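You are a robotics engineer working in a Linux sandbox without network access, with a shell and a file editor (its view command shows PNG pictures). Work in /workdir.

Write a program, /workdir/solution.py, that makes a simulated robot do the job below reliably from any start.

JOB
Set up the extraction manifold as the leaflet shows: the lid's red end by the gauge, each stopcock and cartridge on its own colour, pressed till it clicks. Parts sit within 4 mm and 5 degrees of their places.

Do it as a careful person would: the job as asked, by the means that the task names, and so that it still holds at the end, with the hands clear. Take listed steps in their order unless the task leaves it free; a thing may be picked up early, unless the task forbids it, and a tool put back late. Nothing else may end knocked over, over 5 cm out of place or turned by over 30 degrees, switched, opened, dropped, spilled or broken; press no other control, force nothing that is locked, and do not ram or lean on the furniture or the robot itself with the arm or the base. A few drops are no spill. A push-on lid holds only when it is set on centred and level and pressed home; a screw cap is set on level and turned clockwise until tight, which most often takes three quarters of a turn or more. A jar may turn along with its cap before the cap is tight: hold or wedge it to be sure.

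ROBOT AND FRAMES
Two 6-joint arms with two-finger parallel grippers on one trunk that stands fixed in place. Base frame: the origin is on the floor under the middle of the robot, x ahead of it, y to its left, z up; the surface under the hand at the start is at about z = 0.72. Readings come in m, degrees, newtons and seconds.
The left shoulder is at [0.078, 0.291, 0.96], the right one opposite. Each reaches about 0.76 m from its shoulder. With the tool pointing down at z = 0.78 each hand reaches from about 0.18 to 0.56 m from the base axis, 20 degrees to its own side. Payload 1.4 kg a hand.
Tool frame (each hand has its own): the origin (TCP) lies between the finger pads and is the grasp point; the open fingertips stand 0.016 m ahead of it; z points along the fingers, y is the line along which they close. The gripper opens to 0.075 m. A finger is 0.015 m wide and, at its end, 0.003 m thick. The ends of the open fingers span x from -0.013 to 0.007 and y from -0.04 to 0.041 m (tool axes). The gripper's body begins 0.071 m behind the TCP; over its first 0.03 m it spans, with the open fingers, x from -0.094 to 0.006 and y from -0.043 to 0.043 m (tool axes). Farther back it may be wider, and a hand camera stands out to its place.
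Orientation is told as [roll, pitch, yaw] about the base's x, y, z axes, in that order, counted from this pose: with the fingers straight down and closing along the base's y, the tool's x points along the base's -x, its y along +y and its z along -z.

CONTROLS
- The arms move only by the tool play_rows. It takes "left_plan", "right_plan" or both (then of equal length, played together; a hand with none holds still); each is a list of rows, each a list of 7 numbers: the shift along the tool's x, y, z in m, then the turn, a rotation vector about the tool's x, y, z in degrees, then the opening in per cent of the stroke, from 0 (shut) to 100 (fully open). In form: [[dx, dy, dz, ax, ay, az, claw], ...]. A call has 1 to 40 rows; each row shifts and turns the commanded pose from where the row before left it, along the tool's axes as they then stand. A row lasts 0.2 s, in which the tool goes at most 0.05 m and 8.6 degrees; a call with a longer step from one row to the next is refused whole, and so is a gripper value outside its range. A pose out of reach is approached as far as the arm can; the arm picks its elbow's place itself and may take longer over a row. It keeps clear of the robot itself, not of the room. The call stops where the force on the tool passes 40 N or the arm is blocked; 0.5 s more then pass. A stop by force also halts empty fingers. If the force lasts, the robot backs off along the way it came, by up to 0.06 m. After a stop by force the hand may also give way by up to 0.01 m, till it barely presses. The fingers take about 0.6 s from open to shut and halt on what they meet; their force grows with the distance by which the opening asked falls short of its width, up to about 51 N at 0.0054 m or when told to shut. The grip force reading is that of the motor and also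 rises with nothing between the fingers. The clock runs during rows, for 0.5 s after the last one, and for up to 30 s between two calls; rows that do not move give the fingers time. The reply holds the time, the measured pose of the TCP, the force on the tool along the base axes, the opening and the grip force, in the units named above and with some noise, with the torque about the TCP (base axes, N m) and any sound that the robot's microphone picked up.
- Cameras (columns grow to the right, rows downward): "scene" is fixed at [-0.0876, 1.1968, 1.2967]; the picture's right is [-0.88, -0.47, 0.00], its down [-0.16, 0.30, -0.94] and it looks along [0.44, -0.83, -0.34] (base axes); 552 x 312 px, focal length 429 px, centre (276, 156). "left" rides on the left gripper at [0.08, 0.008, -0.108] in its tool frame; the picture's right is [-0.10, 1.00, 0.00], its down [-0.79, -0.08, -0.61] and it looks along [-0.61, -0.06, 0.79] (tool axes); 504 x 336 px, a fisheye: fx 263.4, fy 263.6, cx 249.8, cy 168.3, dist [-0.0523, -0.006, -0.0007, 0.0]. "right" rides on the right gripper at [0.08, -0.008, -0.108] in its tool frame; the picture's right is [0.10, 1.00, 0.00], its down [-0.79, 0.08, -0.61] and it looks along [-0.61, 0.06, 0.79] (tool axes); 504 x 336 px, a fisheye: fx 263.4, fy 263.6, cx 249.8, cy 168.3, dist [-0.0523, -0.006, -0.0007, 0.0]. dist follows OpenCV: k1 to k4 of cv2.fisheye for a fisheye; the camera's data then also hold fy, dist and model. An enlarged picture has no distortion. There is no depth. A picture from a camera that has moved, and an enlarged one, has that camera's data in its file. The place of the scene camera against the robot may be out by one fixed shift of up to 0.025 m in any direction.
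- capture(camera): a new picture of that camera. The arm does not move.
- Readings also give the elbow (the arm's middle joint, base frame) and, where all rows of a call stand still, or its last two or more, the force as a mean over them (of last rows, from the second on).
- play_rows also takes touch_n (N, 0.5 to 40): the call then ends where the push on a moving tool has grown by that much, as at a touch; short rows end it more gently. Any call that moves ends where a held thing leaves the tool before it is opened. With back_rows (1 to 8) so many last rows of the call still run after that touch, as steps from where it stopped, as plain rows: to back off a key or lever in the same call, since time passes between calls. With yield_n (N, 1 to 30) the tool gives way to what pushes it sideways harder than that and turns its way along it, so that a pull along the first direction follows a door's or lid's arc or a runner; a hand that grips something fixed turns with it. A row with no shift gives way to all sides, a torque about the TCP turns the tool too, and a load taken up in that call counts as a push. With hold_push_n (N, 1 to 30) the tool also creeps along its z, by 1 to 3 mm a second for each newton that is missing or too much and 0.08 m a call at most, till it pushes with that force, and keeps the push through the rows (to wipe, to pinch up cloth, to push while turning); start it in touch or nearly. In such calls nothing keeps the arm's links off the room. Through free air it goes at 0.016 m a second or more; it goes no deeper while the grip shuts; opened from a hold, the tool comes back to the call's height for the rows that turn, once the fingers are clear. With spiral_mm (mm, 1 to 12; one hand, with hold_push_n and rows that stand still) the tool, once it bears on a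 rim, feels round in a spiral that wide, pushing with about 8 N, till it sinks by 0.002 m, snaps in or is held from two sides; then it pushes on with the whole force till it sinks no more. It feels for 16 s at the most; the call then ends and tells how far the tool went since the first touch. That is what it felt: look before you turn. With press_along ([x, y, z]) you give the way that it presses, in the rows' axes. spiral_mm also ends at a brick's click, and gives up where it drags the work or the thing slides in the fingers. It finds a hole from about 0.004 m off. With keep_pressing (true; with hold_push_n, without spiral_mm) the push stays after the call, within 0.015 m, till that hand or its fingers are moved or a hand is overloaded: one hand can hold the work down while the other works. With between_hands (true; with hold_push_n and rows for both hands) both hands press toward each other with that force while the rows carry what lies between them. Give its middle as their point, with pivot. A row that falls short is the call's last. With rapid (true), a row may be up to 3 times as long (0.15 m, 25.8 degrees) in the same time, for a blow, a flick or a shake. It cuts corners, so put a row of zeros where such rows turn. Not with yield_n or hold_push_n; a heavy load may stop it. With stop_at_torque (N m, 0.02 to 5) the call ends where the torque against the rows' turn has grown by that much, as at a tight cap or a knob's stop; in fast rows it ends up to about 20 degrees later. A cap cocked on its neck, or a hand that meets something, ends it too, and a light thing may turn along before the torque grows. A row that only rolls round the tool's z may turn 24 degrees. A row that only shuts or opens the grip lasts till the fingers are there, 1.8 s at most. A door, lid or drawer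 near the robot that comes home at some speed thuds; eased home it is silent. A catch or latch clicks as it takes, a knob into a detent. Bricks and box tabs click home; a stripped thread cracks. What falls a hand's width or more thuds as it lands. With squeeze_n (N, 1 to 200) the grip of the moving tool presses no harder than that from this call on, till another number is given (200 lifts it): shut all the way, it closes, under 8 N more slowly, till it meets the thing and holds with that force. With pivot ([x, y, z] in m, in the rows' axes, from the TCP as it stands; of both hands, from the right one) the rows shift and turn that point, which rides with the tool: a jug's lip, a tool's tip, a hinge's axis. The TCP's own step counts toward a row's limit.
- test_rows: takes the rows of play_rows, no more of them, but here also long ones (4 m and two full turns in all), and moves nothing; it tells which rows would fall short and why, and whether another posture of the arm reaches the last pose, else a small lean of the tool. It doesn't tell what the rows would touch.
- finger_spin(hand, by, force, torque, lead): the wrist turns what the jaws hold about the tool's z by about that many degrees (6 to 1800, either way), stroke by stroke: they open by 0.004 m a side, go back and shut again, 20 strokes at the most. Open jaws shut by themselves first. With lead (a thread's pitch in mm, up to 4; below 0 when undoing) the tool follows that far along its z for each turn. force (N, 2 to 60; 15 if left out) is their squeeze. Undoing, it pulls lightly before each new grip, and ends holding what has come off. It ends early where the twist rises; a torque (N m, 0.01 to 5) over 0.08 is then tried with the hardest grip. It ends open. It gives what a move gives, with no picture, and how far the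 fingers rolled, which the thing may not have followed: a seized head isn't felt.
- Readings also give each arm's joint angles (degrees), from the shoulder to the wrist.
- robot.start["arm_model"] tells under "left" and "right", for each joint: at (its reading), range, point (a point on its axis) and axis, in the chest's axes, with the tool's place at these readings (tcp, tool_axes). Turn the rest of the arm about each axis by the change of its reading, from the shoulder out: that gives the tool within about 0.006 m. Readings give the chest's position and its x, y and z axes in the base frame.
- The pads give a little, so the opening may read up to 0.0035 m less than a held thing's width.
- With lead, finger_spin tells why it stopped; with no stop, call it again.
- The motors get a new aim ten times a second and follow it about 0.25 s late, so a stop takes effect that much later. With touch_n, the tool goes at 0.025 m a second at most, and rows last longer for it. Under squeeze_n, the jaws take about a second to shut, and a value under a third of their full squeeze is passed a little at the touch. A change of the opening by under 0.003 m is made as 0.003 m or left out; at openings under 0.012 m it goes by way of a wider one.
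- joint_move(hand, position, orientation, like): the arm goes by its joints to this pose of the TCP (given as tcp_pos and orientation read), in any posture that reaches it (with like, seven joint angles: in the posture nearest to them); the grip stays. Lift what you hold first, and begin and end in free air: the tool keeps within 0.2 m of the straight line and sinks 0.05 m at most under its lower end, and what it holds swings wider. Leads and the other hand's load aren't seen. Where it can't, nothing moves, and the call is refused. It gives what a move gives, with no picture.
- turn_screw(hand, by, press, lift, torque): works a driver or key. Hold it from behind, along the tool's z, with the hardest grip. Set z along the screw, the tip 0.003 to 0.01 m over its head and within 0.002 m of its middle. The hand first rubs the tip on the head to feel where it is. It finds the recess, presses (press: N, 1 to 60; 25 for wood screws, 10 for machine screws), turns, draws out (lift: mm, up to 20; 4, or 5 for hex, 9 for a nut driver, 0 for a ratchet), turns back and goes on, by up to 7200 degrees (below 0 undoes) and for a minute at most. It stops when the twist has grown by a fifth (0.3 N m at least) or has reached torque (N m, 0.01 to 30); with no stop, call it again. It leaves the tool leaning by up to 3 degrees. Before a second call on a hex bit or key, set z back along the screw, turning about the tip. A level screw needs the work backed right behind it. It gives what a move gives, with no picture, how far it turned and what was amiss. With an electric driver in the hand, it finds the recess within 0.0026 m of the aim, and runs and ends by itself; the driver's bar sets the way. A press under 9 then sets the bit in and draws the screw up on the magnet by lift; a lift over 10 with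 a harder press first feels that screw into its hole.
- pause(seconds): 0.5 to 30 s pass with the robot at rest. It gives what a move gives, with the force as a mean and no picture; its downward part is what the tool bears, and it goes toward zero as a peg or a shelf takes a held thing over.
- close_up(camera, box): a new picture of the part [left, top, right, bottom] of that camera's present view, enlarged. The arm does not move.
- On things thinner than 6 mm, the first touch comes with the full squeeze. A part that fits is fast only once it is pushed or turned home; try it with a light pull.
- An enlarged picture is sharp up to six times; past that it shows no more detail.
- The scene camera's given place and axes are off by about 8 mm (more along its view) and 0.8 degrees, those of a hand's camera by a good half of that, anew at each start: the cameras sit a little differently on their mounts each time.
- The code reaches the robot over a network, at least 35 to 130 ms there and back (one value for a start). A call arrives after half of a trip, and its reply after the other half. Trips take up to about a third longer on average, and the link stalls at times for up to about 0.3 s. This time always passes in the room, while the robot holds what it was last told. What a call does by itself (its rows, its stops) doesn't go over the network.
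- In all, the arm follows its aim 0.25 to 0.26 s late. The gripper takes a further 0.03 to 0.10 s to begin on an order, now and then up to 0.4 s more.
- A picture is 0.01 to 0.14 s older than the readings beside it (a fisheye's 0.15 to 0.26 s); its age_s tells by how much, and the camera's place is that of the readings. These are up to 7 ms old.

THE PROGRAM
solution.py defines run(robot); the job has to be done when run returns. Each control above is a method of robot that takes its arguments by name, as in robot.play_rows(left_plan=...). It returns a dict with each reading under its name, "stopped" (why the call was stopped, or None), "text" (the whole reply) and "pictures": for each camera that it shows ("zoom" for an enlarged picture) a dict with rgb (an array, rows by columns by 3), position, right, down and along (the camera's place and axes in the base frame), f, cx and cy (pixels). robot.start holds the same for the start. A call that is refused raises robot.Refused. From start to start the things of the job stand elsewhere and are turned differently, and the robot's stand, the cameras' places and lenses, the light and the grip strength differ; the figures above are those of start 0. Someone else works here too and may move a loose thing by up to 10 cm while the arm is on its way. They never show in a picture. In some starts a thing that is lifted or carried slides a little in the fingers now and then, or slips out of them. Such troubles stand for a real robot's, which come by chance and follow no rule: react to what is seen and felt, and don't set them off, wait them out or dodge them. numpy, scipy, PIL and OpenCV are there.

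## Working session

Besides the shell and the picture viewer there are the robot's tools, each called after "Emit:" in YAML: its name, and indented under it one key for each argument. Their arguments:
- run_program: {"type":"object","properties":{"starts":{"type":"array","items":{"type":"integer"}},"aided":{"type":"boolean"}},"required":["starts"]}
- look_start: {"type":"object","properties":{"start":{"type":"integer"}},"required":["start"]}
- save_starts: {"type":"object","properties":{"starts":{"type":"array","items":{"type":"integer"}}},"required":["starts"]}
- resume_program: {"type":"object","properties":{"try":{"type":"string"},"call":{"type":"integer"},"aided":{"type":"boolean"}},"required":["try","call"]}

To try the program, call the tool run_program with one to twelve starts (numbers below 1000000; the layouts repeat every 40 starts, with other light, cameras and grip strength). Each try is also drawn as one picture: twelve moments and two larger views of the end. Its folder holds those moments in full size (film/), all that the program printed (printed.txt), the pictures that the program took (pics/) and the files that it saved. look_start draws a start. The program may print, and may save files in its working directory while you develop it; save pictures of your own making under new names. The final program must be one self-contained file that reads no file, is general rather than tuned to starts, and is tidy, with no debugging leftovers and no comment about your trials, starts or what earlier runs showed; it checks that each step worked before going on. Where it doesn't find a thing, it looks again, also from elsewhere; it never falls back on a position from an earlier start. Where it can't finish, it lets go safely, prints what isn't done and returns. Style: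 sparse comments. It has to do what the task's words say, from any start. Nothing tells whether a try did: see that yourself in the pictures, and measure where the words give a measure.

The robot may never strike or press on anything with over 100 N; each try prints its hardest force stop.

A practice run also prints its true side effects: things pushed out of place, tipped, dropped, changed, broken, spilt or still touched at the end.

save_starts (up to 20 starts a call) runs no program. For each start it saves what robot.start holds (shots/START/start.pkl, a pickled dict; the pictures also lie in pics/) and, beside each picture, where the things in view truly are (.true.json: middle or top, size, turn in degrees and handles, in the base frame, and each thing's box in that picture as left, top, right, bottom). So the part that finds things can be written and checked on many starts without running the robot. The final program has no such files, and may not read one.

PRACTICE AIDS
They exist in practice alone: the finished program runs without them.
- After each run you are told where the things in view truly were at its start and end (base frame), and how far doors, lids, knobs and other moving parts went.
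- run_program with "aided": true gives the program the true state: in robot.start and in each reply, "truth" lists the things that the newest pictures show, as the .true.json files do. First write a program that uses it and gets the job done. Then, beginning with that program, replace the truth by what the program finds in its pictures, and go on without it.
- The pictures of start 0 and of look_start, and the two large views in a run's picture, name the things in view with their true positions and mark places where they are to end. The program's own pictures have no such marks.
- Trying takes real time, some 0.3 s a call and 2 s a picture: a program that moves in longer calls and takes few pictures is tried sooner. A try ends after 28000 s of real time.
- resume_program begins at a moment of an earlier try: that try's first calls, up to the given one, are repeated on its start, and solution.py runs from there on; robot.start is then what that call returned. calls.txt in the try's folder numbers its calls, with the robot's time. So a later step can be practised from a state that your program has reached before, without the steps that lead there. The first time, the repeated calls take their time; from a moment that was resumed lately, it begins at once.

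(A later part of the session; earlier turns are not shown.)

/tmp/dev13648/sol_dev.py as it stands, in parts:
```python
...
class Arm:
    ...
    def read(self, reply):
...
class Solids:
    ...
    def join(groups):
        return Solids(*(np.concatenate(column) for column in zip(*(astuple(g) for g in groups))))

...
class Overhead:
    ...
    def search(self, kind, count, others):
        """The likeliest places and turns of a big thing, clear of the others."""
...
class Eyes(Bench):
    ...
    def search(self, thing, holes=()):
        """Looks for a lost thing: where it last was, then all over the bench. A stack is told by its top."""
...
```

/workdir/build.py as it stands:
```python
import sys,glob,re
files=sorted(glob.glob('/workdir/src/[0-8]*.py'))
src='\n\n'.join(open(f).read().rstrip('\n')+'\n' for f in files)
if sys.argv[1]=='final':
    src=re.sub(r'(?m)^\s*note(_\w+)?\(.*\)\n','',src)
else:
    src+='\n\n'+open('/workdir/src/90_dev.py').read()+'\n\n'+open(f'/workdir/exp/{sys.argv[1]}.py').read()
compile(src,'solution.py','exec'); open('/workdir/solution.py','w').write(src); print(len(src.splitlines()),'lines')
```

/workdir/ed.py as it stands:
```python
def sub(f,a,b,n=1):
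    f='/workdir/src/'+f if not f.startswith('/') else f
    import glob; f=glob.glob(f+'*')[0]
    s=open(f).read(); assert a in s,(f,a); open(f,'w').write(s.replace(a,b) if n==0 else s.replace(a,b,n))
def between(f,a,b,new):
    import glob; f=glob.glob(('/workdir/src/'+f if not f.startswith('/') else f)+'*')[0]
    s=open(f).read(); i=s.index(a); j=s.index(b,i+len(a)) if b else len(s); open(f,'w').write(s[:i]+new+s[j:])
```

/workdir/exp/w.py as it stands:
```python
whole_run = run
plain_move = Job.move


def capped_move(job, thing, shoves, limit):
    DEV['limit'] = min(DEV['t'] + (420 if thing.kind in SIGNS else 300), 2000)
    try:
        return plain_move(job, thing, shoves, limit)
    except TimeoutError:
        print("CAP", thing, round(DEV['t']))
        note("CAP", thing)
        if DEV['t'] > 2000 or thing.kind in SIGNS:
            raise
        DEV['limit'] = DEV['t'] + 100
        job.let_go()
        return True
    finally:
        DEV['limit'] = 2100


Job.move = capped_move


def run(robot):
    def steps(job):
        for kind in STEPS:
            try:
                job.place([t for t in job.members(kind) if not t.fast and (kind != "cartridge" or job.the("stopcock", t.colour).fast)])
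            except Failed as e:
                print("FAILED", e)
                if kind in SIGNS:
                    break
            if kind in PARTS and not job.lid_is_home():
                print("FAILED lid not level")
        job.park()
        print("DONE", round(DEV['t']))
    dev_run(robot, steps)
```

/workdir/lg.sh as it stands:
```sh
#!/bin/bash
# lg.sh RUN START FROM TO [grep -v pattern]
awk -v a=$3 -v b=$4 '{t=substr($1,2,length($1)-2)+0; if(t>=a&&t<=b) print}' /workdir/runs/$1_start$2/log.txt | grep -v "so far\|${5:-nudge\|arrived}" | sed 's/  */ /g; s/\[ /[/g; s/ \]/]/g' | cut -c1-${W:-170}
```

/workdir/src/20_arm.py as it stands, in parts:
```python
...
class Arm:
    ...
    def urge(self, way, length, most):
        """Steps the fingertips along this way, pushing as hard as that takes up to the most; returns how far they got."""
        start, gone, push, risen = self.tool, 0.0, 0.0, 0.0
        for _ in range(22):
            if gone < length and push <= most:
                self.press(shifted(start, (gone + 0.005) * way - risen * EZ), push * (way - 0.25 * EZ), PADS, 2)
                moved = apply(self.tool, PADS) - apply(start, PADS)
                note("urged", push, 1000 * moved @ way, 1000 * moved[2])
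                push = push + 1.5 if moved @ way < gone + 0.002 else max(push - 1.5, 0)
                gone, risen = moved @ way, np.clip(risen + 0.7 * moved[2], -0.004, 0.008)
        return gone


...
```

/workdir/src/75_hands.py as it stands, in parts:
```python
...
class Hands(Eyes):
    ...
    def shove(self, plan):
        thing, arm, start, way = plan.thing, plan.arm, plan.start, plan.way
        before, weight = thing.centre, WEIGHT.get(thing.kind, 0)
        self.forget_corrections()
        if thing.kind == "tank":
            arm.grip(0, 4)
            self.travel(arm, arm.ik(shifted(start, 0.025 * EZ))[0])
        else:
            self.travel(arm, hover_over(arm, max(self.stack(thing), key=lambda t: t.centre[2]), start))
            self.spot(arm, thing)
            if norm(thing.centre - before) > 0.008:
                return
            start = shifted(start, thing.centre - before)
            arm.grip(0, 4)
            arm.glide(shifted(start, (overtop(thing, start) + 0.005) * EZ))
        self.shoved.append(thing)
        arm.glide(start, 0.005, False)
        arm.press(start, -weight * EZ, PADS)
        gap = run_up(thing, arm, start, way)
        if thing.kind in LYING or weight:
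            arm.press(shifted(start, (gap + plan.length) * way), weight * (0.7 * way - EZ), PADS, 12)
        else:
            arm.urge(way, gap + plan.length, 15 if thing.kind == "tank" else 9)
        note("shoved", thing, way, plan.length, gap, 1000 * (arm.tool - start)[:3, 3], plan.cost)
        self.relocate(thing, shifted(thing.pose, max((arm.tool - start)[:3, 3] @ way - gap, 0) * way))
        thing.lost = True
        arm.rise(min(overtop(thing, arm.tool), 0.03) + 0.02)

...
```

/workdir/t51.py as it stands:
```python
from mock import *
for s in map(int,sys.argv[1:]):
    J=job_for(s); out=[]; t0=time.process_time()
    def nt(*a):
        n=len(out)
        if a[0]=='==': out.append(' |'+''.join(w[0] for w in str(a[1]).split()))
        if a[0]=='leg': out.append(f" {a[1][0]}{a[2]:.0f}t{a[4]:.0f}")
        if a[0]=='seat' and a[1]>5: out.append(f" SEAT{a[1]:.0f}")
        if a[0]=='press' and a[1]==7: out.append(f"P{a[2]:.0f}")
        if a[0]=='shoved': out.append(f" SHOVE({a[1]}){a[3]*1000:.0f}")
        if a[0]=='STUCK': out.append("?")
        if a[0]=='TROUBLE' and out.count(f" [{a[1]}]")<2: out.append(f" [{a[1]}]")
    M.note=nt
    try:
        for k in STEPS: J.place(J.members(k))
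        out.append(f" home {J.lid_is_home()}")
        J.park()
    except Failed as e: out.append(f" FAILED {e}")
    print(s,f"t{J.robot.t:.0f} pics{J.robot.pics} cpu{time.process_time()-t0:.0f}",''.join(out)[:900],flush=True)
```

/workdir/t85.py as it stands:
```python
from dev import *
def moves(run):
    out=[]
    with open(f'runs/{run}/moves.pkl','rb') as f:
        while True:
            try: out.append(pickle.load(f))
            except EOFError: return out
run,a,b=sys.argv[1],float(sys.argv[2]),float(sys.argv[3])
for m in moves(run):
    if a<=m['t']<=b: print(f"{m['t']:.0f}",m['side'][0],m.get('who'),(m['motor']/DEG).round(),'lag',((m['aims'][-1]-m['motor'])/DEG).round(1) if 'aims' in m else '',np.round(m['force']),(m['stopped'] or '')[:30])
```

```bash
cd /workdir && ./lg.sh 027 228 38 150 | cut -c1-170; python3 t85.py 027_start228 70 92 | cut -c1-170
```

```text
[44] things 23
[44] CHECKPOINT survey call 33 cpu 18 wall 153
[44] == lid 0 2.2
[44] STUCK the lid can't be reached
[44] == lid 0 2.2
[44] STUCK the lid can't be reached
[44] == lid 4 2.86
[44] STUCK the lid can't be reached
[44] travel right 20 [3.26 80.22 40.89 0.22 92.74 61.77]
[69] fit1 spot lid q0.76 [2.25 4.38 -0.57] [0.02 -0.15 0.91]
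[83] SAYS stopped in row 14 (right hand): the arm was blocked (hand on something outside); the commanded pose is now the measured one
[83] anchored right True [0.12 -0.25 0.03 0.04 0.08 -0.04]
[83] anchored left True [-0.01 -0.11 -0.18 0.05 -0.03 -0.07]
[90] shoved lid [-0.94 -0.34 0.] 0.08 0.008 [-86.25 -30.46 -3.1] 3.037
[91] watch right -1.282
[91] travel right 29 [13.65 49.38 65.51 34.24 95.79 -111.82]
[98] watch right -0.6837
[98] travel right 33 [10.58 51.28 55.05 52.72 84.34 103.96]
[106] watch right -0.2152
[106] travel right 7 [-14.74 52.28 70.47 44.22 47.36 99.57]
[108] fit2 search lid q0.75 0.86/348 0.73/352 0.67/313 [13.03 -0.41 1.04] [0.1 0.22 -17.52]
[108] leg right 8.259 tilt 55 [-10.01 1.51 36.38] w0.028 to tank [0.51 0.14 0.84]
[108] travel right 33 [1.18 72.49 45.3 27.12 42.41 -66.52]
[119] fit3 spot lid q0.70 [2.26 2.57 -1.48] [0.1 -0.15 -0.21]
[121] fit4 spot lid q0.69 0.69/269 0.69/323 [0.12 -1.57 -0.1] [-0.05 -0.07 0.07]
[124] aimed 2 [0.35 0.01] [0.34 0.26 0.05]
[125] aimed 0 [1. -0.73] [0.35 0.2 -0.02]
[128] shut 0.0296 [1.18 -0. 0.23] -0.231
[130] SAYS stopped in row 9 (right hand): the held thing left the tool; the commanded pose is now the measured one
[130] anchored right True [0.05 -2.22 -1.03 -1.75 -1.25 -0.54]
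[130] anchored left True [0. -0.11 -0.18 0.05 -0.04 -0.07]
[130] TROUBLE the lid left the fingers [0.71 -0.18 0.82]
[134] watch right -1.205
[134] travel right 12 [12.79 62.67 41.07 45.3 95.34 -112.57]
[138] watch right -0.7176
[138] travel right 6 [33.19 64.09 48.32 44.55 128.24 -101.39]
[142] watch right -0.1978
[142] travel right 8 [13.96 58.21 41.62 59.96 98.52 -82.2]
[146] fit5 search lid q0.72 0.86/340 0.54/364 0.78/361 [-22.82 -2.21 -81.11] [-0.81 7.92 -0.95]
[146] leg right 8.366 tilt 55 [-10.01 1.51 36.38] w0.028 to tank [0.51 0.14 0.84]
[146] travel right 10 [1.12 73.32 43.51 27.73 42.77 -66.32]
72 r grip [ 3. 80. 41.  0. 94. 61.] lag [ 0.3  1.5  0.7 -0.9 -0.5  0.6] [-1. -0.  2.] 
76 r follow [ 5. 85. 36. -1. 95. 61.] lag [ 0.3  1.5 -1.3 -0.9  0.8  0.4] [-12.  -2.   4.] 
79 r follow [ 5. 87. 34. -1. 95. 60.] lag [ 0.2  1.6 -0.9 -0.7  0.5 -0.4] [-7. -1.  2.] 
83 r press [ 5. 87. 35. -1. 95. 61.] lag [ 0.3  3.5  2.4  6.4  1.  -0.7] [ 2.  1. -1.] stopped in row 14 (right hand)
90 r press [  1.  64.  84. -27.  92.  59.] lag [-0.5  0.7  2.1  5.8  0.2 -1.9] [7. 2. 1.] 
91 r follow [  1.  60.  85. -23.  92.  59.] lag [-0.2 -1.9  1.1  0.8  0.1 -0.6] [ 6.  0. -3.] 
```

```bash
cd /workdir && cat > t118.py <<'EOF'
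import glob,re,math
rows=[]
for f in sorted(glob.glob('runs/0[12]*_start*/log.txt')):
    if int(f[5:8])<17: continue
    L=open(f).read().splitlines(); leg=None; cur=None
    for i,l in enumerate(L):
        if '== ' in l: cur=l
        if ' leg ' in l: leg=l
        if ' shut ' in l and leg and 'w0.028' in leg:
            m=re.search(r'leg (\w+) ([\d.]+) tilt (\S+) \[\s*(\S+)\s+(\S+)\s+(\S+?)\s*\]',leg)
            nxt=' '.join(L[i+1:i+12])
            out='LOST' if 'lid left the fingers' in nxt else 'noclose' if 'did not close' in nxt else ''
            rows.append((abs(float(m[5])),float(m[3]),l.split('shut')[1].split()[0],out,f[5:17],l.split()[0],l.split('shut')[1][7:]))
for r in sorted(rows): 
    if r[0]>1 or r[3]: print(*r)
print(len(rows), sorted(float(r[2]) for r in rows if r[0]<=1)[::5])
EOF
python3 t118.py | sed 's/  */ /g'
```

```text
0.6 50.0 0.0286 LOST 020_start13/ [168] [-0.97 -0. -0.39] -0.485
1.01 55.0 0.0289 020_start14/ [221] [ 0.95 -0. 0.3 ] -0.01313
1.01 55.0 0.0289 022_start14/ [448] [-2.33 -0. -1.25] -0.2211
1.01 55.0 0.0291 021_start13/ [286] [0.38 0. 1.41] 0.006069
1.01 55.0 0.0292 022_start16/ [400] [-1.1 0. 0.01] -0.6846
1.01 55.0 0.0293 020_start14/ [180] [ 0.16 -0. -0.92] -0.2948
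1.01 55.0 0.0293 020_start14/ [199] [-0.51 -0. 0.67] -0.1382
1.01 55.0 0.0293 020_start14/ [239] [-0.25 0. -0.18] 0.04905
1.01 55.0 0.0293 021_start17/ [136] [-0.07 -0. 0.1 ] -0.3201
1.01 55.0 0.0293 022_start14/ [411] [-0.22 0. -0.38] 0.1393
1.01 55.0 0.0293 027_start189 [124] [ 0.87 0. -1.6 ] 0.57
1.01 55.0 0.0293 027_start229 [122] [-0.15 0. -0.14] -0.1766
1.01 55.0 0.0294 021_start18/ [113] [-1.33 -0. 0.76] 0.3495
1.01 55.0 0.0295 022_start17/ [486] [ 0.16 0. -0.73] 0.07988
1.01 55.0 0.0296 018_start1/l [396] [ 0.73 0. -0.88] -0.3673
1.01 55.0 0.0296 019_start18/ [134] [-0.45 0. -0.2 ] -0.2503
1.01 55.0 0.0296 022_start18/ [358] [-0.47 -0. 0.47] -0.3119
1.02 20.0 0.0281 021_start9/l [185] [-0.06 0. 0.66] -0.0436
1.02 20.0 0.0281 023_start22/ [489] [ 0.22 -0. 1.09] -0.2411
1.02 20.0 0.0283 020_start6/l [395] [-0.74 0. -1.77] 0.2102
1.02 20.0 0.0283 021_start6/l [279] [ 0.32 -0. 0.22] 0.111
1.02 20.0 0.0283 022_start49/ [510] [-0.85 0. -0.33] -0.502
1.02 20.0 0.0284 019_start19/ [204] [ 0.31 -0. -1.32] -0.2089
1.02 20.0 0.0284 021_start19/ [192] [-0.89 -0. -0.98] -0.4699
1.02 20.0 0.0284 021_start19/ [311] [-0.76 0. -0.06] -0.1168
1.02 20.0 0.0284 021_start19/ [344] [-0.58 -0. -0.25] 0.5924
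1.02 20.0 0.0285 021_start6/l [371] [ 0.26 0. -0.94] 0.2166
1.02 20.0 0.0287 020_start9/l [245] [-0.01 0. -1.31] -0.0299
1.1 10.0 0.0284 020_start19/ [445] [-0.65 0. -0.2 ] -0.1012
1.1 10.0 0.0285 020_start12/ [456] [-1.85 0. -0.21] 0.01396
1.1 10.0 0.0285 020_start12/ [573] [ 1.1 -0. -0.46] 0.04822
1.15 -0.0 0.0287 020_start19/ [422] [-0.64 -0. -0.35] 0.5136
1.15 -0.0 0.0287 021_start19/ [277] [-1.3 -0. -0.8] -0.02611
1.19 50.0 0.0289 020_start14/ [448] [-0.07 -0. 0.3 ] 0.1055
1.19 50.0 0.0289 021_start14/ [349] [ 0.19 -0. -0.12] 0.4163
1.19 50.0 0.0289 021_start14/ [369] [-0.06 -0. -0.7 ] -0.01608
1.19 50.0 0.0289 021_start14/ [388] [ 0.33 -0. 0.91] -0.1574
1.19 50.0 0.0289 021_start14/ [504] [ 0.04 -0. -0.8 ] -0.01593
1.19 50.0 0.0289 021_start14/ [525] [-0.01 -0. 0.28] 0.09394
1.19 50.0 0.0289 021_start14/ [566] [ 0.35 -0. 0.15] 0.06801
1.19 50.0 0.0289 021_start14/ [585] [0.28 0. 0.52] -0.4542
1.19 50.0 0.029 019_start9/l [172] [ 0.96 -0. 0.36] -0.1229
1.19 50.0 0.029 020_start9/l [146] [ 0.84 -0. -0.22] -0.03332
1.19 50.0 0.0293 020_start14/ [422] [-0.59 0. 0.38] -0.3952
1.19 50.0 0.0293 020_start14/ [466] [-1.13 -0. 0.28] -0.4156
1.19 50.0 0.0293 020_start14/ [485] [-0.9 0. 0.66] -0.2117
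1.19 50.0 0.0293 020_start14/ [506] [-1.03 -0. 0.3 ] 0.1942
1.19 50.0 0.0293 021_start14/ [327] [ 0.85 0. -0.09] -0.1429
1.19 50.0 0.0293 021_start14/ [407] [-0.27 0. -1.01] 0.07786
1.19 50.0 0.0293 021_start14/ [426] [-0.4 -0. -0.29] -0.1931
1.19 50.0 0.0293 021_start14/ [447] [-0.29 0. -0.65] -0.1744
1.19 50.0 0.0293 021_start14/ [466] [-0.3 0. -0.08] -0.6716
1.19 50.0 0.0293 021_start14/ [485] [-0.38 -0. -1.11] -0.3129
1.19 50.0 0.0293 021_start14/ [544] [-1.08 -0. -0.19] -0.4835
1.19 50.0 0.0293 021_start14/ [607] [-0.08 -0. -0.34] 0.008518
1.19 50.0 0.0293 022_start15/ [343] [0.6 0. 0.44] 0.2839
1.19 50.0 0.0294 020_start17/ [129] [-0.26 0. -0.11] -0.2579
1.19 50.0 0.0295 020_start15/ [116] [ 0.17 0. -0.12] 0.09212
1.19 50.0 0.0295 021_start1/l [140] [0.05 0. 0.26] -0.07554
1.19 50.0 0.0296 019_start13/ [190] [0.63 0. 0.22] 0.2265
1.51 55.0 0 noclose 022_start16/ [357] 82 -0. -5.54] 3.81
1.51 55.0 0.0296 020_start5/l [118] [0.07 0. 0.72] -0.3819
1.51 55.0 0.0296 021_start13/ [325] [-0.06 0. -0.1 ] 0.05603
1.51 55.0 0.0296 021_start14/ [231] [ 1.08 -0. 0.67] -0.1397
1.51 55.0 0.0296 027_start188 [127] [-0.23 0. 1.51] -0.5529
1.51 55.0 0.0296 027_start228 [163] [0.98 0. 0.19] -0.3815
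1.51 55.0 0.0296 LOST 027_start228 [128] [ 1.18 -0. 0.23] -0.231
1.51 55.0 0.0297 023_start25/ [462] [-0.19 0. 0.78] -0.4896
1.51 55.0 0.0298 021_start16/ [119] [-0. 0. -0.67] 0.7417
1.51 55.0 0.0298 022_start45/ [346] [ 1.42 -0. 0.59] 0.1006
1.51 55.0 0.0299 023_start31/ [453] [-0.14 0. 0.93] -0.2213
1.52 40.0 0.0289 019_start5/l [163] [ 0.27 -0. 0.22] 0.04275
1.52 40.0 0.0289 027_start61/ [117] [ 0.94 -0. 0.6 ] -0.1223
1.52 40.0 0.029 019_start8/l [219] [ 0.54 -0. -0.23] 0.179
1.52 40.0 0.0291 022_start48/ [512] [ 0.66 -0. -1.31] -0.3376
1.52 40.0 0.0292 019_start8/l [321] [-1.18 -0. 0.88] -0.4564
1.52 40.0 0.0292 019_start8/l [434] [-0.71 0. -0.03] 0.2824
1.52 40.0 0.0292 019_start8/l [558] [-0.99 -0. -0.65] -0.05899
1.52 40.0 0.0292 019_start8/l [579] [-0.05 0. 0.67] -0.117
1.52 40.0 0.0292 021_start8/l [172] [ 0.62 -0. -1.44] -0.1418
1.52 40.0 0.0293 018_start6/l [474] [ 0.36 -0. 0.3 ] -0.4849
1.52 40.0 0.0293 020_start6/l [127] [ 0.63 0. -0.08] -0.1357
1.52 40.0 0.0293 021_start6/l [156] [0.11 0. 0.07] -0.6562
1.52 40.0 0.0294 022_start46/ [371] [-0.53 0. 0.1 ] 0.3523
1.77 50.0 0.0295 023_start24/ [390] [ 1.05 0. -0.08] 0.5159
1.77 50.0 0.0299 021_start13/ [226] [-0.05 0. -0.05] 0.1737
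1.8 30.0 0.0287 022_start19/ [393] [ 0.61 -0. 0.02] -0.01463
1.8 30.0 0.029 021_start8/l [148] [-0.08 0. 1.32] -1.295
1.8 30.0 0.0292 019_start8/l [190] [-0.24 0. 0.04] -0.8922
1.8 30.0 0.0293 018_start9/l [471] [ 0.06 -0. 0.15] 0.0385
1.8 30.0 0.0294 022_start48/ [480] [-0.51 0. -0.04] 0.1386
2.02 20.0 0.029 021_start19/ [378] [ 0.03 0. -1.16] -0.268
2.16 -30.0 0.0288 019_start17/ [136] [ 1.84 -0. 0.92] 0.132
2.19 10.0 0.0289 022_start49/ [482] [-0.66 0. 0.74] -0.998
2.19 10.0 0.0293 021_start9/l [156] [-0.54 0. -0.59] -0.7399
2.26 40.0 0.0286 LOST 023_start22/ [422] [-2.3 0. -2.32] 0.03972
2.26 40.0 0.0296 027_start62/ [99] [ 0.67 -0. -1.27] 1.422
2.26 40.0 0.0298 023_start30/ [430] [-0.29 0. 0.1 ] 0.01351
2.26 40.0 0.0299 020_start13/ [141] [-0.82 0. 1.01] -0.7558
2.26 40.0 0.0302 022_start13/ [416] [0.61 0. 1.59] 0.4418
2.67 30.0 0.0296 021_start13/ [195] [-0.37 0. 0.45] -0.1081
3.4 2.28e-15 0.0299 019_start5/l [137] [-0.55 -0. -0. ] -0.1241
201 [0.0274, 0.0276, 0.0276, 0.0276, 0.0277, 0.0277, 0.0277, 0.0277, 0.0277, 0.0277, 0.0278, 0.0278, 0.0278, 0.0279, 0.0279, 0.028, 0.0283, 0.0284, 0.0286, 0.0287]
```

```bash
cd /workdir && cat > e3.py <<'EOF'
from ed import *
sub('20','''                push = push + 1.5 if moved @ way < gone + 0.002 else max(push - 1.5, 0)
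''','''                push = max(push + max(1.5, most / 9) * (1 if moved @ way < gone + 0.002 else -1), 0)
''')
sub('75','15 if thing.kind == "tank" else 9','20 if thing.kind == "tank" else 9')
EOF
PYTHONPATH=/workdir python3 e3.py && sed -i 's/(420 if thing.kind in SIGNS else 300), 2000)/(520 if thing.kind in SIGNS else 380), 2500)/; s/> 2000 or/> 2500 or/; s/= 2100/= 2600/' exp/w.py && python3 build.py w && python3 t51.py 1 | cut -c1-400; rm -rf src_028; cp -r src src_028; df -h /workdir | tail -1
```

```text
3154 lines
1 t1051 pics170 cpu42  |c l3t10 |v l0t-0 |v l0t-0 |v l0t-0 |v l0t15 |v l0t15 |v l0t30 |l? |l? |l? SHOVE(lid)80 r6t50 l0t-0 |rs r8t90 l0t30 |os l10t-180 l5t70 l0t30 |ys r5t70 l0t30 |gs l5t70 l0t30 |bs l5t70 l0t30 |ps r5t70 l0t30 |rc l3t-50 |oc l5t-60 |yc l8t-90 l1t-42 |gc r6t70 |bc l3t-60 |pc l1t-42 home True
/dev/vda        252G   11G   71G  14% /
```

Emit:
run_program:
  starts: [32,33,34,35,36,37,38,39,101,102,268,269]

```text
start 32: the program ran to its end; ended at 1739 s after 1116 calls; force stops 0; side effects: none; picture: runs/028_start32/film.png
truly, at the start (base frame, m): vacuum tank middle [0.564, 0.086, 0.779], turned 13.0 degrees; vial carrier middle [0.392, 0.336, 0.753], turned 84.0 degrees; collection vial middle [0.537, 0.495, 0.773], turned -89.0 degrees; collection vial middle [0.538, 0.455, 0.773], turned -89.0 degrees; collection vial middle [0.539, 0.415, 0.773], turned -89.0 degrees; collection vial middle [0.54, 0.375, 0.773], turned -89.0 degrees; collection vial middle [0.54, 0.335, 0.773], turned -89.0 degrees; collection vial middle [0.541, 0.295, 0.773], turned -89.0 degrees; manifold lid middle [0.652, -0.251, 0.736], turned -115.0 degrees; red stopcock middle [0.383, -0.19, 0.726], turned -1.0 degrees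; orange stopcock middle [0.361, -0.003, 0.726], turned 5.0 degrees; yellow stopcock middle [0.405, -0.332, 0.728], turned 93.0 degrees; green stopcock middle [0.334, -0.184, 0.728], turned 99.0 degrees; blue stopcock middle [0.359, -0.121, 0.726], turned -166.0 degrees; purple stopcock middle [0.415, -0.235, 0.749], turned -90.0 degrees; red cartridge middle [0.513, -0.135, 0.763], turned -90.0 degrees
truly, at the end (base frame, m): vacuum tank middle [0.564, 0.086, 0.779], turned 13.0 degrees; vial carrier middle [0.569, 0.099, 0.762], turned 13.0 degrees; collection vial middle [0.619, 0.111, 0.78], turned -154.0 degrees; collection vial middle [0.654, 0.118, 0.78], turned -145.0 degrees; collection vial middle [0.483, 0.081, 0.78], turned -100.0 degrees; collection vial middle [0.587, 0.104, 0.78], turned -100.0 degrees; collection vial middle [0.552, 0.095, 0.78], turned -152.0 degrees; collection vial middle [0.517, 0.087, 0.78], turned -116.0 degrees; manifold lid middle [0.57, 0.099, 0.846], turned 13.0 degrees; red stopcock middle [0.485, 0.077, 0.874], turned 12.0 degrees; orange stopcock middle [0.519, 0.085, 0.874], turned 14.0 degrees; yellow stopcock middle [0.553, 0.093, 0.874], turned 13.0 degrees; green stopcock middle [0.588, 0.1, 0.874], turned 13.0 degrees; blue stopcock middle [0.622, 0.108, 0.874], turned 13.0 degrees; purple stopcock middle [0.656, 0.116, 0.874], turned 16.0 degrees; red cartridge middle [0.485, 0.08, 0.922], turned -68.0 degrees
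DONE 1738

start 33: the program ran to its end; ended at 2136 s after 1252 calls; force stops 0; side effects: none; picture: runs/028_start33/film.png
truly, at the start (base frame, m): vacuum tank middle [0.555, 0.061, 0.779], turned 77.0 degrees; vial carrier middle [0.562, 0.348, 0.753], turned 80.0 degrees; collection vial middle [0.363, 0.405, 0.773], turned -85.0 degrees; collection vial middle [0.366, 0.365, 0.773], turned -85.0 degrees; collection vial middle [0.37, 0.326, 0.773], turned -85.0 degrees; collection vial middle [0.373, 0.286, 0.773], turned -85.0 degrees; collection vial middle [0.377, 0.246, 0.773], turned -85.0 degrees; collection vial middle [0.38, 0.206, 0.773], turned -85.0 degrees; manifold lid middle [0.67, -0.279, 0.736], turned -79.0 degrees; red stopcock middle [0.325, -0.314, 0.726], turned 4.0 degrees; orange stopcock middle [0.31, -0.086, 0.728], turned 19.0 degrees; yellow stopcock middle [0.268, -0.38, 0.728], turned -152.0 degrees; green stopcock middle [0.31, -0.221, 0.728], turned 62.0 degrees; blue stopcock middle [0.52, -0.178, 0.728], turned 4.0 degrees; purple stopcock middle [0.274, -0.297, 0.726], turned -76.0 degrees; red cartridge middle [0.463, -0.185, 0.763], turned -90.0 degrees
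truly, at the end (base frame, m): vacuum tank middle [0.555, 0.061, 0.779], turned 77.0 degrees; vial carrier middle [0.545, 0.074, 0.762], turned 77.0 degrees; collection vial middle [0.524, -0.011, 0.78], turned -140.0 degrees; collection vial middle [0.565, 0.159, 0.78], turned -103.0 degrees; collection vial middle [0.557, 0.125, 0.78], turned -110.0 degrees; collection vial middle [0.549, 0.091, 0.78], turned -104.0 degrees; collection vial middle [0.541, 0.058, 0.78], turned -96.0 degrees; collection vial middle [0.533, 0.023, 0.78], turned -95.0 degrees; manifold lid middle [0.546, 0.073, 0.846], turned 77.0 degrees; red stopcock middle [0.529, -0.013, 0.874], turned 76.0 degrees; orange stopcock middle [0.537, 0.021, 0.874], turned 77.0 degrees; yellow stopcock middle [0.545, 0.055, 0.874], turned 74.0 degrees; green stopcock middle [0.553, 0.089, 0.874], turned 78.0 degrees; blue stopcock middle [0.561, 0.123, 0.874], turned 77.0 degrees; purple stopcock middle [0.569, 0.157, 0.874], turned 77.0 degrees; red cartridge middle [0.526, -0.013, 0.922], turned -59.0 degrees
DONE 2136

start 34: the program ran to its end; ended at 1627 s after 1053 calls; force stops 0; side effects: none; picture: runs/028_start34/film.png
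truly, at the start (base frame, m): vacuum tank middle [0.377, 0.251, 0.779], turned -93.0 degrees; vial carrier middle [0.61, 0.303, 0.753], turned -89.0 degrees; collection vial middle [0.478, 0.515, 0.773], turned -90.0 degrees; collection vial middle [0.478, 0.475, 0.773], turned -90.0 degrees; collection vial middle [0.478, 0.435, 0.773], turned -90.0 degrees; collection vial middle [0.478, 0.395, 0.773], turned -90.0 degrees; collection vial middle [0.478, 0.355, 0.773], turned -90.0 degrees; collection vial middle [0.478, 0.315, 0.773], turned -90.0 degrees; manifold lid middle [0.699, -0.181, 0.736], turned 44.0 degrees; red stopcock middle [0.384, -0.119, 0.726], turned -29.0 degrees; orange stopcock middle [0.523, 0.055, 0.728], turned -148.0 degrees; yellow stopcock middle [0.364, -0.331, 0.728], turned 15.0 degrees; green stopcock middle [0.344, -0.139, 0.728], turned -3.0 degrees; blue stopcock middle [0.479, 0.055, 0.728], turned 180.0 degrees; purple stopcock middle [0.466, -0.154, 0.726], turned -30.0 degrees; red cartridge middle [0.513, -0.085, 0.763], turned -90.0 degrees
truly, at the end (base frame, m): vacuum tank middle [0.377, 0.251, 0.779], turned -93.0 degrees; vial carrier middle [0.385, 0.239, 0.762], turned -93.0 degrees; collection vial middle [0.381, 0.152, 0.78], turned -145.0 degrees; collection vial middle [0.39, 0.327, 0.78], turned -107.0 degrees; collection vial middle [0.389, 0.291, 0.78], turned -108.0 degrees; collection vial middle [0.384, 0.222, 0.78], turned -109.0 degrees; collection vial middle [0.382, 0.186, 0.78], turned -108.0 degrees; manifold lid middle [0.386, 0.241, 0.846], turned -93.0 degrees; red stopcock middle [0.388, 0.329, 0.874], turned -92.0 degrees; orange stopcock middle [0.386, 0.294, 0.874], turned -94.0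 degrees; yellow stopcock middle [0.384, 0.259, 0.874], turned -93.0 degrees; green stopcock middle [0.383, 0.224, 0.874], turned -91.0 degrees; blue stopcock middle [0.381, 0.189, 0.874], turned -93.0 degrees; purple stopcock middle [0.379, 0.154, 0.874], turned -92.0 degrees; red cartridge middle [0.391, 0.328, 0.922], turned -34.0 degrees; orange cartridge middle [0.389, 0.294, 0.922], turned -78.0 degrees
DONE 1627

start 35: the program ran to its end; ended at 1618 s after 1032 calls; force stops 0; side effects: none; picture: runs/028_start35/film.png
truly, at the start (base frame, m): vacuum tank middle [0.536, 0.09, 0.779], turned 96.0 degrees; vial carrier middle [0.491, 0.389, 0.753], turned 72.0 degrees; collection vial middle [0.357, 0.403, 0.773], turned -96.0 degrees; collection vial middle [0.353, 0.364, 0.773], turned -96.0 degrees; collection vial middle [0.349, 0.324, 0.773], turned -96.0 degrees; collection vial middle [0.345, 0.284, 0.773], turned -96.0 degrees; collection vial middle [0.341, 0.244, 0.773], turned -96.0 degrees; collection vial middle [0.337, 0.205, 0.773], turned -96.0 degrees; manifold lid middle [0.604, -0.294, 0.736], turned -87.0 degrees; red stopcock middle [0.242, -0.268, 0.726], turned -86.0 degrees; orange stopcock middle [0.298, -0.023, 0.728], turned -52.0 degrees; yellow stopcock middle [0.259, -0.335, 0.728], turned -30.0 degrees; green stopcock middle [0.265, -0.168, 0.728], turned -29.0 degrees; blue stopcock middle [0.315, -0.165, 0.749], turned -90.0 degrees; purple stopcock middle [0.282, -0.242, 0.726], turned -19.0 degrees; red cartridge middle [0.445, -0.163, 0.728], turned -179.0 degrees
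truly, at the end (base frame, m): vacuum tank middle [0.536, 0.09, 0.779], turned 96.0 degrees; vial carrier middle [0.523, 0.097, 0.762], turned -84.0 degrees; collection vial middle [0.532, 0.011, 0.78], turned -137.0 degrees; collection vial middle [0.528, 0.044, 0.78], turned -129.0 degrees; collection vial middle [0.525, 0.079, 0.78], turned -121.0 degrees; collection vial middle [0.514, 0.184, 0.78], turned -106.0 degrees; collection vial middle [0.521, 0.114, 0.78], turned -99.0 degrees; collection vial middle [0.517, 0.148, 0.78], turned -92.0 degrees; manifold lid middle [0.523, 0.099, 0.846], turned 96.0 degrees; red stopcock middle [0.535, 0.012, 0.874], turned 98.0 degrees; orange stopcock middle [0.531, 0.047, 0.874], turned 95.0 degrees; yellow stopcock middle [0.528, 0.082, 0.874], turned 95.0 degrees; green stopcock middle [0.524, 0.117, 0.874], turned 95.0 degrees; blue stopcock middle [0.521, 0.151, 0.874], turned 95.0 degrees; purple stopcock middle [0.517, 0.186, 0.874], turned 96.0 degrees; red cartridge middle [0.532, 0.012, 0.922], turned -134.0 degrees
DONE 1618

start 36: the program ran to its end; ended at 1848 s after 1178 calls; force stops 0; side effects: none; picture: runs/028_start36/film.png
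truly, at the start (base frame, m): vacuum tank middle [0.441, 0.189, 0.779], turned 8.0 degrees; vial carrier middle [0.549, 0.479, 0.753], turned -51.0 degrees; collection vial middle [0.355, 0.534, 0.773], turned -81.0 degrees; collection vial middle [0.362, 0.494, 0.773], turned -81.0 degrees; collection vial middle [0.368, 0.455, 0.773], turned -81.0 degrees; collection vial middle [0.374, 0.415, 0.773], turned -81.0 degrees; collection vial middle [0.381, 0.376, 0.773], turned -81.0 degrees; collection vial middle [0.387, 0.336, 0.773], turned -81.0 degrees; manifold lid middle [0.701, -0.149, 0.736], turned -107.0 degrees; red stopcock middle [0.409, -0.115, 0.726], turned -7.0 degrees; orange stopcock middle [0.424, 0.033, 0.728], turned -168.0 degrees; yellow stopcock middle [0.336, -0.323, 0.728], turned -57.0 degrees; green stopcock middle [0.297, -0.042, 0.728], turned -88.0 degrees; blue stopcock middle [0.402, -0.063, 0.726], turned 147.0 degrees; purple stopcock middle [0.323, -0.203, 0.726], turned -179.0 degrees; red cartridge middle [0.463, -0.085, 0.763], turned -90.0 degrees
truly, at the end (base frame, m): vacuum tank middle [0.441, 0.189, 0.779], turned 8.0 degrees; vial carrier middle [0.448, 0.2, 0.762], turned -172.0 degrees; collection vial middle [0.534, 0.213, 0.78], turned -119.0 degrees; collection vial middle [0.499, 0.208, 0.78], turned -127.0 degrees; collection vial middle [0.361, 0.188, 0.78], turned -127.0 degrees; collection vial middle [0.465, 0.202, 0.78], turned -97.0 degrees; collection vial middle [0.43, 0.198, 0.78], turned -104.0 degrees; collection vial middle [0.396, 0.193, 0.78], turned -105.0 degrees; manifold lid middle [0.45, 0.201, 0.846], turned 8.0 degrees; red stopcock middle [0.364, 0.186, 0.874], turned 7.0 degrees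; orange stopcock middle [0.398, 0.191, 0.874], turned 8.0 degrees; yellow stopcock middle [0.433, 0.196, 0.874], turned 8.0 degrees; green stopcock middle [0.468, 0.2, 0.874], turned 8.0 degrees; blue stopcock middle [0.503, 0.205, 0.874], turned 8.0 degrees; purple stopcock middle [0.537, 0.209, 0.874], turned 8.0 degrees; red cartridge middle [0.363, 0.189, 0.922], turned -46.0 degrees
DONE 1848

start 37: the program ran to its end; ended at 1816 s after 1130 calls; force stops 0; side effects: none; picture: runs/028_start37/film.png
truly, at the start (base frame, m): vacuum tank middle [0.549, 0.214, 0.779], turned 25.0 degrees; vial carrier middle [0.646, 0.498, 0.753], turned -84.0 degrees; collection vial middle [0.471, 0.564, 0.773], turned -95.0 degrees; collection vial middle [0.468, 0.524, 0.773], turned -95.0 degrees; collection vial middle [0.465, 0.484, 0.773], turned -95.0 degrees; collection vial middle [0.461, 0.444, 0.773], turned -95.0 degrees; collection vial middle [0.458, 0.405, 0.773], turned -95.0 degrees; collection vial middle [0.455, 0.365, 0.773], turned -95.0 degrees; manifold lid middle [0.678, -0.095, 0.736], turned -73.0 degrees; red stopcock middle [0.357, -0.134, 0.726], turned -104.0 degrees; orange stopcock middle [0.356, 0.065, 0.726], turned 109.0 degrees; yellow stopcock middle [0.378, -0.23, 0.728], turned 108.0 degrees; green stopcock middle [0.352, -0.057, 0.728], turned 33.0 degrees; blue stopcock middle [0.357, 0.001, 0.728], turned -45.0 degrees; purple stopcock middle [0.416, -0.177, 0.749], turned -57.0 degrees; red cartridge middle [0.513, -0.035, 0.763], turned -90.0 degrees
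truly, at the end (base frame, m): vacuum tank middle [0.549, 0.214, 0.779], turned 25.0 degrees; vial carrier middle [0.552, 0.229, 0.762], turned -155.0 degrees; collection vial middle [0.631, 0.265, 0.78], turned -132.0 degrees; collection vial middle [0.567, 0.235, 0.78], turned -117.0 degrees; collection vial middle [0.599, 0.251, 0.78], turned -132.0 degrees; collection vial middle [0.504, 0.207, 0.78], turned -132.0 degrees; collection vial middle [0.535, 0.222, 0.78], turned -126.0 degrees; collection vial middle [0.472, 0.191, 0.78], turned -170.0 degrees; manifold lid middle [0.554, 0.228, 0.846], turned 25.0 degrees; red stopcock middle [0.476, 0.188, 0.874], turned 24.0 degrees; orange stopcock middle [0.508, 0.203, 0.874], turned 25.0 degrees; yellow stopcock middle [0.539, 0.218, 0.874], turned 26.0 degrees; green stopcock middle [0.571, 0.233, 0.874], turned 25.0 degrees; blue stopcock middle [0.602, 0.248, 0.874], turned 13.0 degrees; purple stopcock middle [0.634, 0.263, 0.874], turned 26.0 degrees; red cartridge middle [0.475, 0.191, 0.922], turned -55.0 degrees
DONE 1816

start 38: the program ran to its end; ended at 1778 s after 1130 calls; force stops 0; side effects: none; picture: runs/028_start38/film.png
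truly, at the start (base frame, m): vacuum tank middle [0.527, 0.167, 0.779], turned 14.0 degrees; vial carrier middle [0.627, 0.428, 0.753], turned -86.0 degrees; collection vial middle [0.529, 0.531, 0.773], turned -101.0 degrees; collection vial middle [0.522, 0.492, 0.773], turned -101.0 degrees; collection vial middle [0.514, 0.453, 0.773], turned -101.0 degrees; collection vial middle [0.507, 0.413, 0.773], turned -101.0 degrees; collection vial middle [0.5, 0.374, 0.773], turned -101.0 degrees; collection vial middle [0.493, 0.335, 0.773], turned -101.0 degrees; manifold lid middle [0.693, -0.125, 0.736], turned -106.0 degrees; red stopcock middle [0.467, -0.113, 0.726], turned -43.0 degrees; orange stopcock middle [0.376, -0.038, 0.726], turned -12.0 degrees; yellow stopcock middle [0.369, -0.315, 0.728], turned -126.0 degrees; green stopcock middle [0.351, -0.123, 0.728], turned 72.0 degrees; blue stopcock middle [0.46, -0.069, 0.728], turned 144.0 degrees; purple stopcock middle [0.362, -0.196, 0.726], turned 13.0 degrees; red cartridge middle [0.526, -0.059, 0.763], turned -83.0 degrees
truly, at the end (base frame, m): vacuum tank middle [0.527, 0.167, 0.779], turned 14.0 degrees; vial carrier middle [0.532, 0.182, 0.762], turned -166.0 degrees; collection vial middle [0.617, 0.203, 0.78], turned -128.0 degrees; collection vial middle [0.549, 0.186, 0.78], turned -136.0 degrees; collection vial middle [0.583, 0.195, 0.78], turned -143.0 degrees; collection vial middle [0.447, 0.161, 0.78], turned -120.0 degrees; collection vial middle [0.514, 0.178, 0.78], turned -128.0 degrees; collection vial middle [0.48, 0.169, 0.78], turned -128.0 degrees; manifold lid middle [0.534, 0.18, 0.846], turned 14.0 degrees; red stopcock middle [0.45, 0.155, 0.874], turned 14.0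 degrees; orange stopcock middle [0.483, 0.164, 0.874], turned 12.0 degrees; yellow stopcock middle [0.517, 0.173, 0.874], turned 13.0 degrees; green stopcock middle [0.551, 0.181, 0.874], turned 12.0 degrees; blue stopcock middle [0.585, 0.19, 0.874], turned 12.0 degrees; purple stopcock middle [0.619, 0.198, 0.874], turned 14.0 degrees; red cartridge middle [0.449, 0.158, 0.922], turned -47.0 degrees
DONE 1778

start 39: the program ran to its end; ended at 2502 s after 1285 calls; force stops 0; side effects: spe cartridge orange is still touched; picture: runs/028_start39/film.png
truly, at the start (base frame, m): vacuum tank middle [0.604, 0.054, 0.779], turned -91.0 degrees; vial carrier middle [0.629, 0.378, 0.753], turned 99.0 degrees; collection vial middle [0.525, 0.43, 0.773], turned -113.0 degrees; collection vial middle [0.51, 0.393, 0.773], turned -113.0 degrees; collection vial middle [0.494, 0.357, 0.773], turned -113.0 degrees; collection vial middle [0.479, 0.32, 0.773], turned -113.0 degrees; collection vial middle [0.464, 0.283, 0.773], turned -113.0 degrees; collection vial middle [0.448, 0.246, 0.773], turned -113.0 degrees; manifold lid middle [0.641, -0.332, 0.736], turned -80.0 degrees; red stopcock middle [0.339, -0.232, 0.726], turned -16.0 degrees; orange stopcock middle [0.51, -0.015, 0.728], turned 4.0 degrees; yellow stopcock middle [0.429, -0.416, 0.728], turned 155.0 degrees; green stopcock middle [0.376, -0.245, 0.728], turned 58.0 degrees; blue stopcock middle [0.414, -0.05, 0.726], turned 145.0 degrees; purple stopcock middle [0.33, -0.263, 0.726], turned -17.0 degrees; red cartridge middle [0.483, -0.184, 0.728], turned 6.0 degrees
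truly, at the end (base frame, m): vacuum tank middle [0.604, 0.054, 0.779], turned -91.0 degrees; vial carrier middle [0.614, 0.045, 0.762], turned 89.0 degrees; collection vial middle [0.612, -0.042, 0.78], turned -175.0 degrees; collection vial middle [0.616, 0.133, 0.78], turned -129.0 degrees; collection vial middle [0.615, 0.098, 0.78], turned 171.0 degrees; collection vial middle [0.615, 0.061, 0.78], turned -129.0 degrees; collection vial middle [0.613, 0.026, 0.78], turned -123.0 degrees; collection vial middle [0.612, -0.009, 0.78], turned -106.0 degrees; manifold lid middle [0.615, 0.043, 0.846], turned -92.0 degrees; red stopcock middle [0.615, 0.131, 0.874], turned -90.0 degrees; orange stopcock middle [0.615, 0.098, 0.874], turned -145.0 degrees; yellow stopcock middle [0.613, 0.061, 0.874], turned -92.0 degrees; green stopcock middle [0.612, 0.026, 0.874], turned -89.0 degrees; blue stopcock middle [0.611, -0.009, 0.874], turned -94.0 degrees; purple stopcock middle [0.616, 0.133, 0.906], turned -125.0 degrees; red cartridge middle [0.421, 0.065, 0.728], turned 2.0 degrees
FAILED not in place: purple stopcock
CAP red cartridge 2408
CAP orange cartridge 2502
EXC TimeoutError('limit') after [2502] CAP orange cartridge

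start 101: the program ran to its end; ended at 1858 s after 1113 calls; force stops 0; side effects: none; picture: runs/028_start101/film.png
truly, at the start (base frame, m): vacuum tank middle [0.422, 0.147, 0.779], turned 1.0 degrees; vial carrier middle [0.545, 0.526, 0.753], turned -69.0 degrees; collection vial middle [0.414, 0.506, 0.773], turned -87.0 degrees; collection vial middle [0.416, 0.466, 0.773], turned -87.0 degrees; collection vial middle [0.418, 0.426, 0.773], turned -87.0 degrees; collection vial middle [0.42, 0.386, 0.773], turned -87.0 degrees; collection vial middle [0.422, 0.346, 0.773], turned -87.0 degrees; collection vial middle [0.424, 0.306, 0.773], turned -87.0 degrees; manifold lid middle [0.66, -0.129, 0.736], turned -74.0 degrees; red stopcock middle [0.421, -0.177, 0.728], turned 97.0 degrees; orange stopcock middle [0.368, 0.044, 0.728], turned 147.0 degrees; yellow stopcock middle [0.402, -0.23, 0.726], turned 164.0 degrees; green stopcock middle [0.282, -0.08, 0.728], turned -106.0 degrees; blue stopcock middle [0.54, 0.045, 0.728], turned 63.0 degrees; purple stopcock middle [0.303, -0.218, 0.726], turned -43.0 degrees; red cartridge middle [0.504, -0.125, 0.728], turned 0.0 degrees
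truly, at the end (base frame, m): vacuum tank middle [0.422, 0.147, 0.779], turned 1.0 degrees; vial carrier middle [0.432, 0.16, 0.762], turned -179.0 degrees; collection vial middle [0.343, 0.158, 0.78], turned -149.0 degrees; collection vial middle [0.519, 0.163, 0.78], turned -119.0 degrees; collection vial middle [0.484, 0.162, 0.78], turned -126.0 degrees; collection vial middle [0.449, 0.161, 0.78], turned -111.0 degrees; collection vial middle [0.415, 0.16, 0.78], turned -111.0 degrees; collection vial middle [0.378, 0.159, 0.78], turned -103.0 degrees; manifold lid middle [0.432, 0.159, 0.846], turned 1.0 degrees; red stopcock middle [0.345, 0.154, 0.874], turned 2.0 degrees; orange stopcock middle [0.38, 0.155, 0.874], turned 1.0 degrees; yellow stopcock middle [0.415, 0.155, 0.874], turned 2.0 degrees; green stopcock middle [0.45, 0.156, 0.874], turned 2.0 degrees; blue stopcock middle [0.485, 0.157, 0.874], turned 2.0 degrees; purple stopcock middle [0.52, 0.158, 0.874], turned 2.0 degrees; red cartridge middle [0.345, 0.157, 0.922], turned -125.0 degrees
DONE 1858

start 102: the program ran to its end; ended at 1569 s after 979 calls; force stops 0; side effects: none; picture: runs/028_start102/film.png
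truly, at the start (base frame, m): vacuum tank middle [0.479, 0.302, 0.779], turned 1.0 degrees; vial carrier middle [0.52, 0.624, 0.753], turned 84.0 degrees; collection vial middle [0.387, 0.727, 0.773], turned -110.0 degrees; collection vial middle [0.373, 0.689, 0.773], turned -110.0 degrees; collection vial middle [0.36, 0.651, 0.773], turned -110.0 degrees; collection vial middle [0.346, 0.614, 0.773], turned -110.0 degrees; collection vial middle [0.333, 0.576, 0.773], turned -110.0 degrees; collection vial middle [0.319, 0.539, 0.773], turned -110.0 degrees; manifold lid middle [0.634, 0.031, 0.736], turned -100.0 degrees; red stopcock middle [0.304, 0.046, 0.726], turned -68.0 degrees; orange stopcock middle [0.312, 0.264, 0.728], turned 9.0 degrees; yellow stopcock middle [0.329, -0.069, 0.728], turned 81.0 degrees; green stopcock middle [0.292, 0.108, 0.728], turned -139.0 degrees; blue stopcock middle [0.365, 0.135, 0.749], turned -90.0 degrees; purple stopcock middle [0.314, -0.02, 0.726], turned -170.0 degrees; red cartridge middle [0.5, 0.099, 0.729], turned 89.0 degrees
truly, at the end (base frame, m): vacuum tank middle [0.479, 0.302, 0.779], turned 1.0 degrees; vial carrier middle [0.487, 0.311, 0.762], turned 1.0 degrees; collection vial middle [0.434, 0.31, 0.78], turned -173.0 degrees; collection vial middle [0.574, 0.311, 0.78], turned -170.0 degrees; collection vial middle [0.54, 0.311, 0.78], turned -172.0 degrees; collection vial middle [0.505, 0.312, 0.78], turned -165.0 degrees; collection vial middle [0.47, 0.312, 0.78], turned -167.0 degrees; collection vial middle [0.399, 0.31, 0.78], turned -158.0 degrees; manifold lid middle [0.49, 0.313, 0.846], turned 1.0 degrees; red stopcock middle [0.402, 0.31, 0.874], turned 1.0 degrees; orange stopcock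 middle [0.437, 0.31, 0.874], turned 0.0 degrees; yellow stopcock middle [0.472, 0.31, 0.874], turned 1.0 degrees; green stopcock middle [0.507, 0.311, 0.874], turned 1.0 degrees; blue stopcock middle [0.542, 0.311, 0.874], turned 1.0 degrees; purple stopcock middle [0.577, 0.312, 0.874], turned 1.0 degrees; red cartridge middle [0.402, 0.312, 0.922], turned -90.0 degrees
DONE 1569

start 268: the program ran to its end; ended at 1940 s after 1215 calls; force stops 0; side effects: none; picture: runs/028_start268/film.png
truly, at the start (base frame, m): vacuum tank middle [0.551, 0.129, 0.779], turned -5.0 degrees; vial carrier middle [0.628, 0.408, 0.753], turned 68.0 degrees; collection vial middle [0.504, 0.483, 0.773], turned -93.0 degrees; collection vial middle [0.501, 0.443, 0.773], turned -93.0 degrees; collection vial middle [0.499, 0.403, 0.773], turned -93.0 degrees; collection vial middle [0.497, 0.363, 0.773], turned -93.0 degrees; collection vial middle [0.494, 0.324, 0.773], turned -93.0 degrees; collection vial middle [0.492, 0.284, 0.773], turned -93.0 degrees; manifold lid middle [0.755, -0.158, 0.736], turned 92.0 degrees; red stopcock middle [0.506, -0.25, 0.728], turned 21.0 degrees; orange stopcock middle [0.369, 0.034, 0.726], turned -97.0 degrees; yellow stopcock middle [0.35, -0.248, 0.728], turned -140.0 degrees; green stopcock middle [0.354, -0.168, 0.728], turned 89.0 degrees; blue stopcock middle [0.465, -0.119, 0.728], turned 81.0 degrees; purple stopcock middle [0.415, -0.235, 0.749], turned -90.0 degrees; red cartridge middle [0.561, -0.021, 0.763], turned -105.0 degrees
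truly, at the end (base frame, m): vacuum tank middle [0.544, 0.132, 0.779], turned -5.0 degrees; vial carrier middle [0.554, 0.143, 0.762], turned -5.0 degrees; collection vial middle [0.64, 0.135, 0.78], turned -178.0 degrees; collection vial middle [0.57, 0.142, 0.78], turned -118.0 degrees; collection vial middle [0.606, 0.139, 0.78], turned -117.0 degrees; collection vial middle [0.536, 0.146, 0.78], turned -118.0 degrees; collection vial middle [0.466, 0.152, 0.78], turned -110.0 degrees; collection vial middle [0.501, 0.149, 0.78], turned -110.0 degrees; manifold lid middle [0.555, 0.142, 0.846], turned -5.0 degrees; red stopcock middle [0.468, 0.148, 0.874], turned -4.0 degrees; orange stopcock middle [0.503, 0.144, 0.874], turned -5.0 degrees; yellow stopcock middle [0.536, 0.141, 0.874], turned -32.0 degrees; green stopcock middle [0.571, 0.138, 0.874], turned -30.0 degrees; blue stopcock middle [0.607, 0.135, 0.874], turned -5.0 degrees; purple stopcock middle [0.642, 0.131, 0.874], turned -4.0 degrees; red cartridge middle [0.468, 0.15, 0.922], turned 161.0 degrees
DONE 1940

start 269: the program ran to its end; ended at 1735 s after 1139 calls; force stops 0; side effects: none; picture: runs/028_start269/film.png
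truly, at the start (base frame, m): vacuum tank middle [0.45, 0.155, 0.779], turned -180.0 degrees; vial carrier middle [0.512, 0.397, 0.753], turned 95.0 degrees; collection vial middle [0.411, 0.503, 0.773], turned -87.0 degrees; collection vial middle [0.413, 0.464, 0.773], turned -87.0 degrees; collection vial middle [0.415, 0.424, 0.773], turned -87.0 degrees; collection vial middle [0.417, 0.384, 0.773], turned -87.0 degrees; collection vial middle [0.419, 0.344, 0.773], turned -87.0 degrees; collection vial middle [0.421, 0.304, 0.773], turned -87.0 degrees; manifold lid middle [0.738, -0.08, 0.736], turned 90.0 degrees; red stopcock middle [0.285, -0.239, 0.726], turned 171.0 degrees; orange stopcock middle [0.468, 0.032, 0.728], turned 86.0 degrees; yellow stopcock middle [0.354, -0.32, 0.728], turned -23.0 degrees; green stopcock middle [0.309, -0.141, 0.728], turned -28.0 degrees; blue stopcock middle [0.307, -0.026, 0.728], turned 54.0 degrees; purple stopcock middle [0.317, -0.251, 0.726], turned -118.0 degrees; red cartridge middle [0.415, -0.117, 0.729], turned -96.0 degrees
truly, at the end (base frame, m): vacuum tank middle [0.45, 0.155, 0.779], turned -180.0 degrees; vial carrier middle [0.438, 0.146, 0.762], turned 0.0 degrees; collection vial middle [0.526, 0.146, 0.78], turned -143.0 degrees; collection vial middle [0.455, 0.146, 0.78], turned -135.0 degrees; collection vial middle [0.491, 0.146, 0.78], turned -128.0 degrees; collection vial middle [0.351, 0.145, 0.78], turned -158.0 degrees; collection vial middle [0.421, 0.147, 0.78], turned -112.0 degrees; collection vial middle [0.385, 0.145, 0.78], turned -113.0 degrees; manifold lid middle [0.439, 0.145, 0.846], turned -180.0 degrees; red stopcock middle [0.527, 0.147, 0.874], turned 179.0 degrees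; orange stopcock middle [0.492, 0.147, 0.874], turned 179.0 degrees; yellow stopcock middle [0.457, 0.147, 0.874], turned 180.0 degrees; green stopcock middle [0.421, 0.147, 0.874], turned -180.0 degrees; blue stopcock middle [0.387, 0.147, 0.874], turned 180.0 degrees; purple stopcock middle [0.354, 0.145, 0.874], turned 105.0 degrees; red cartridge middle [0.526, 0.145, 0.922], turned -134.0 degrees
DONE 1735
```

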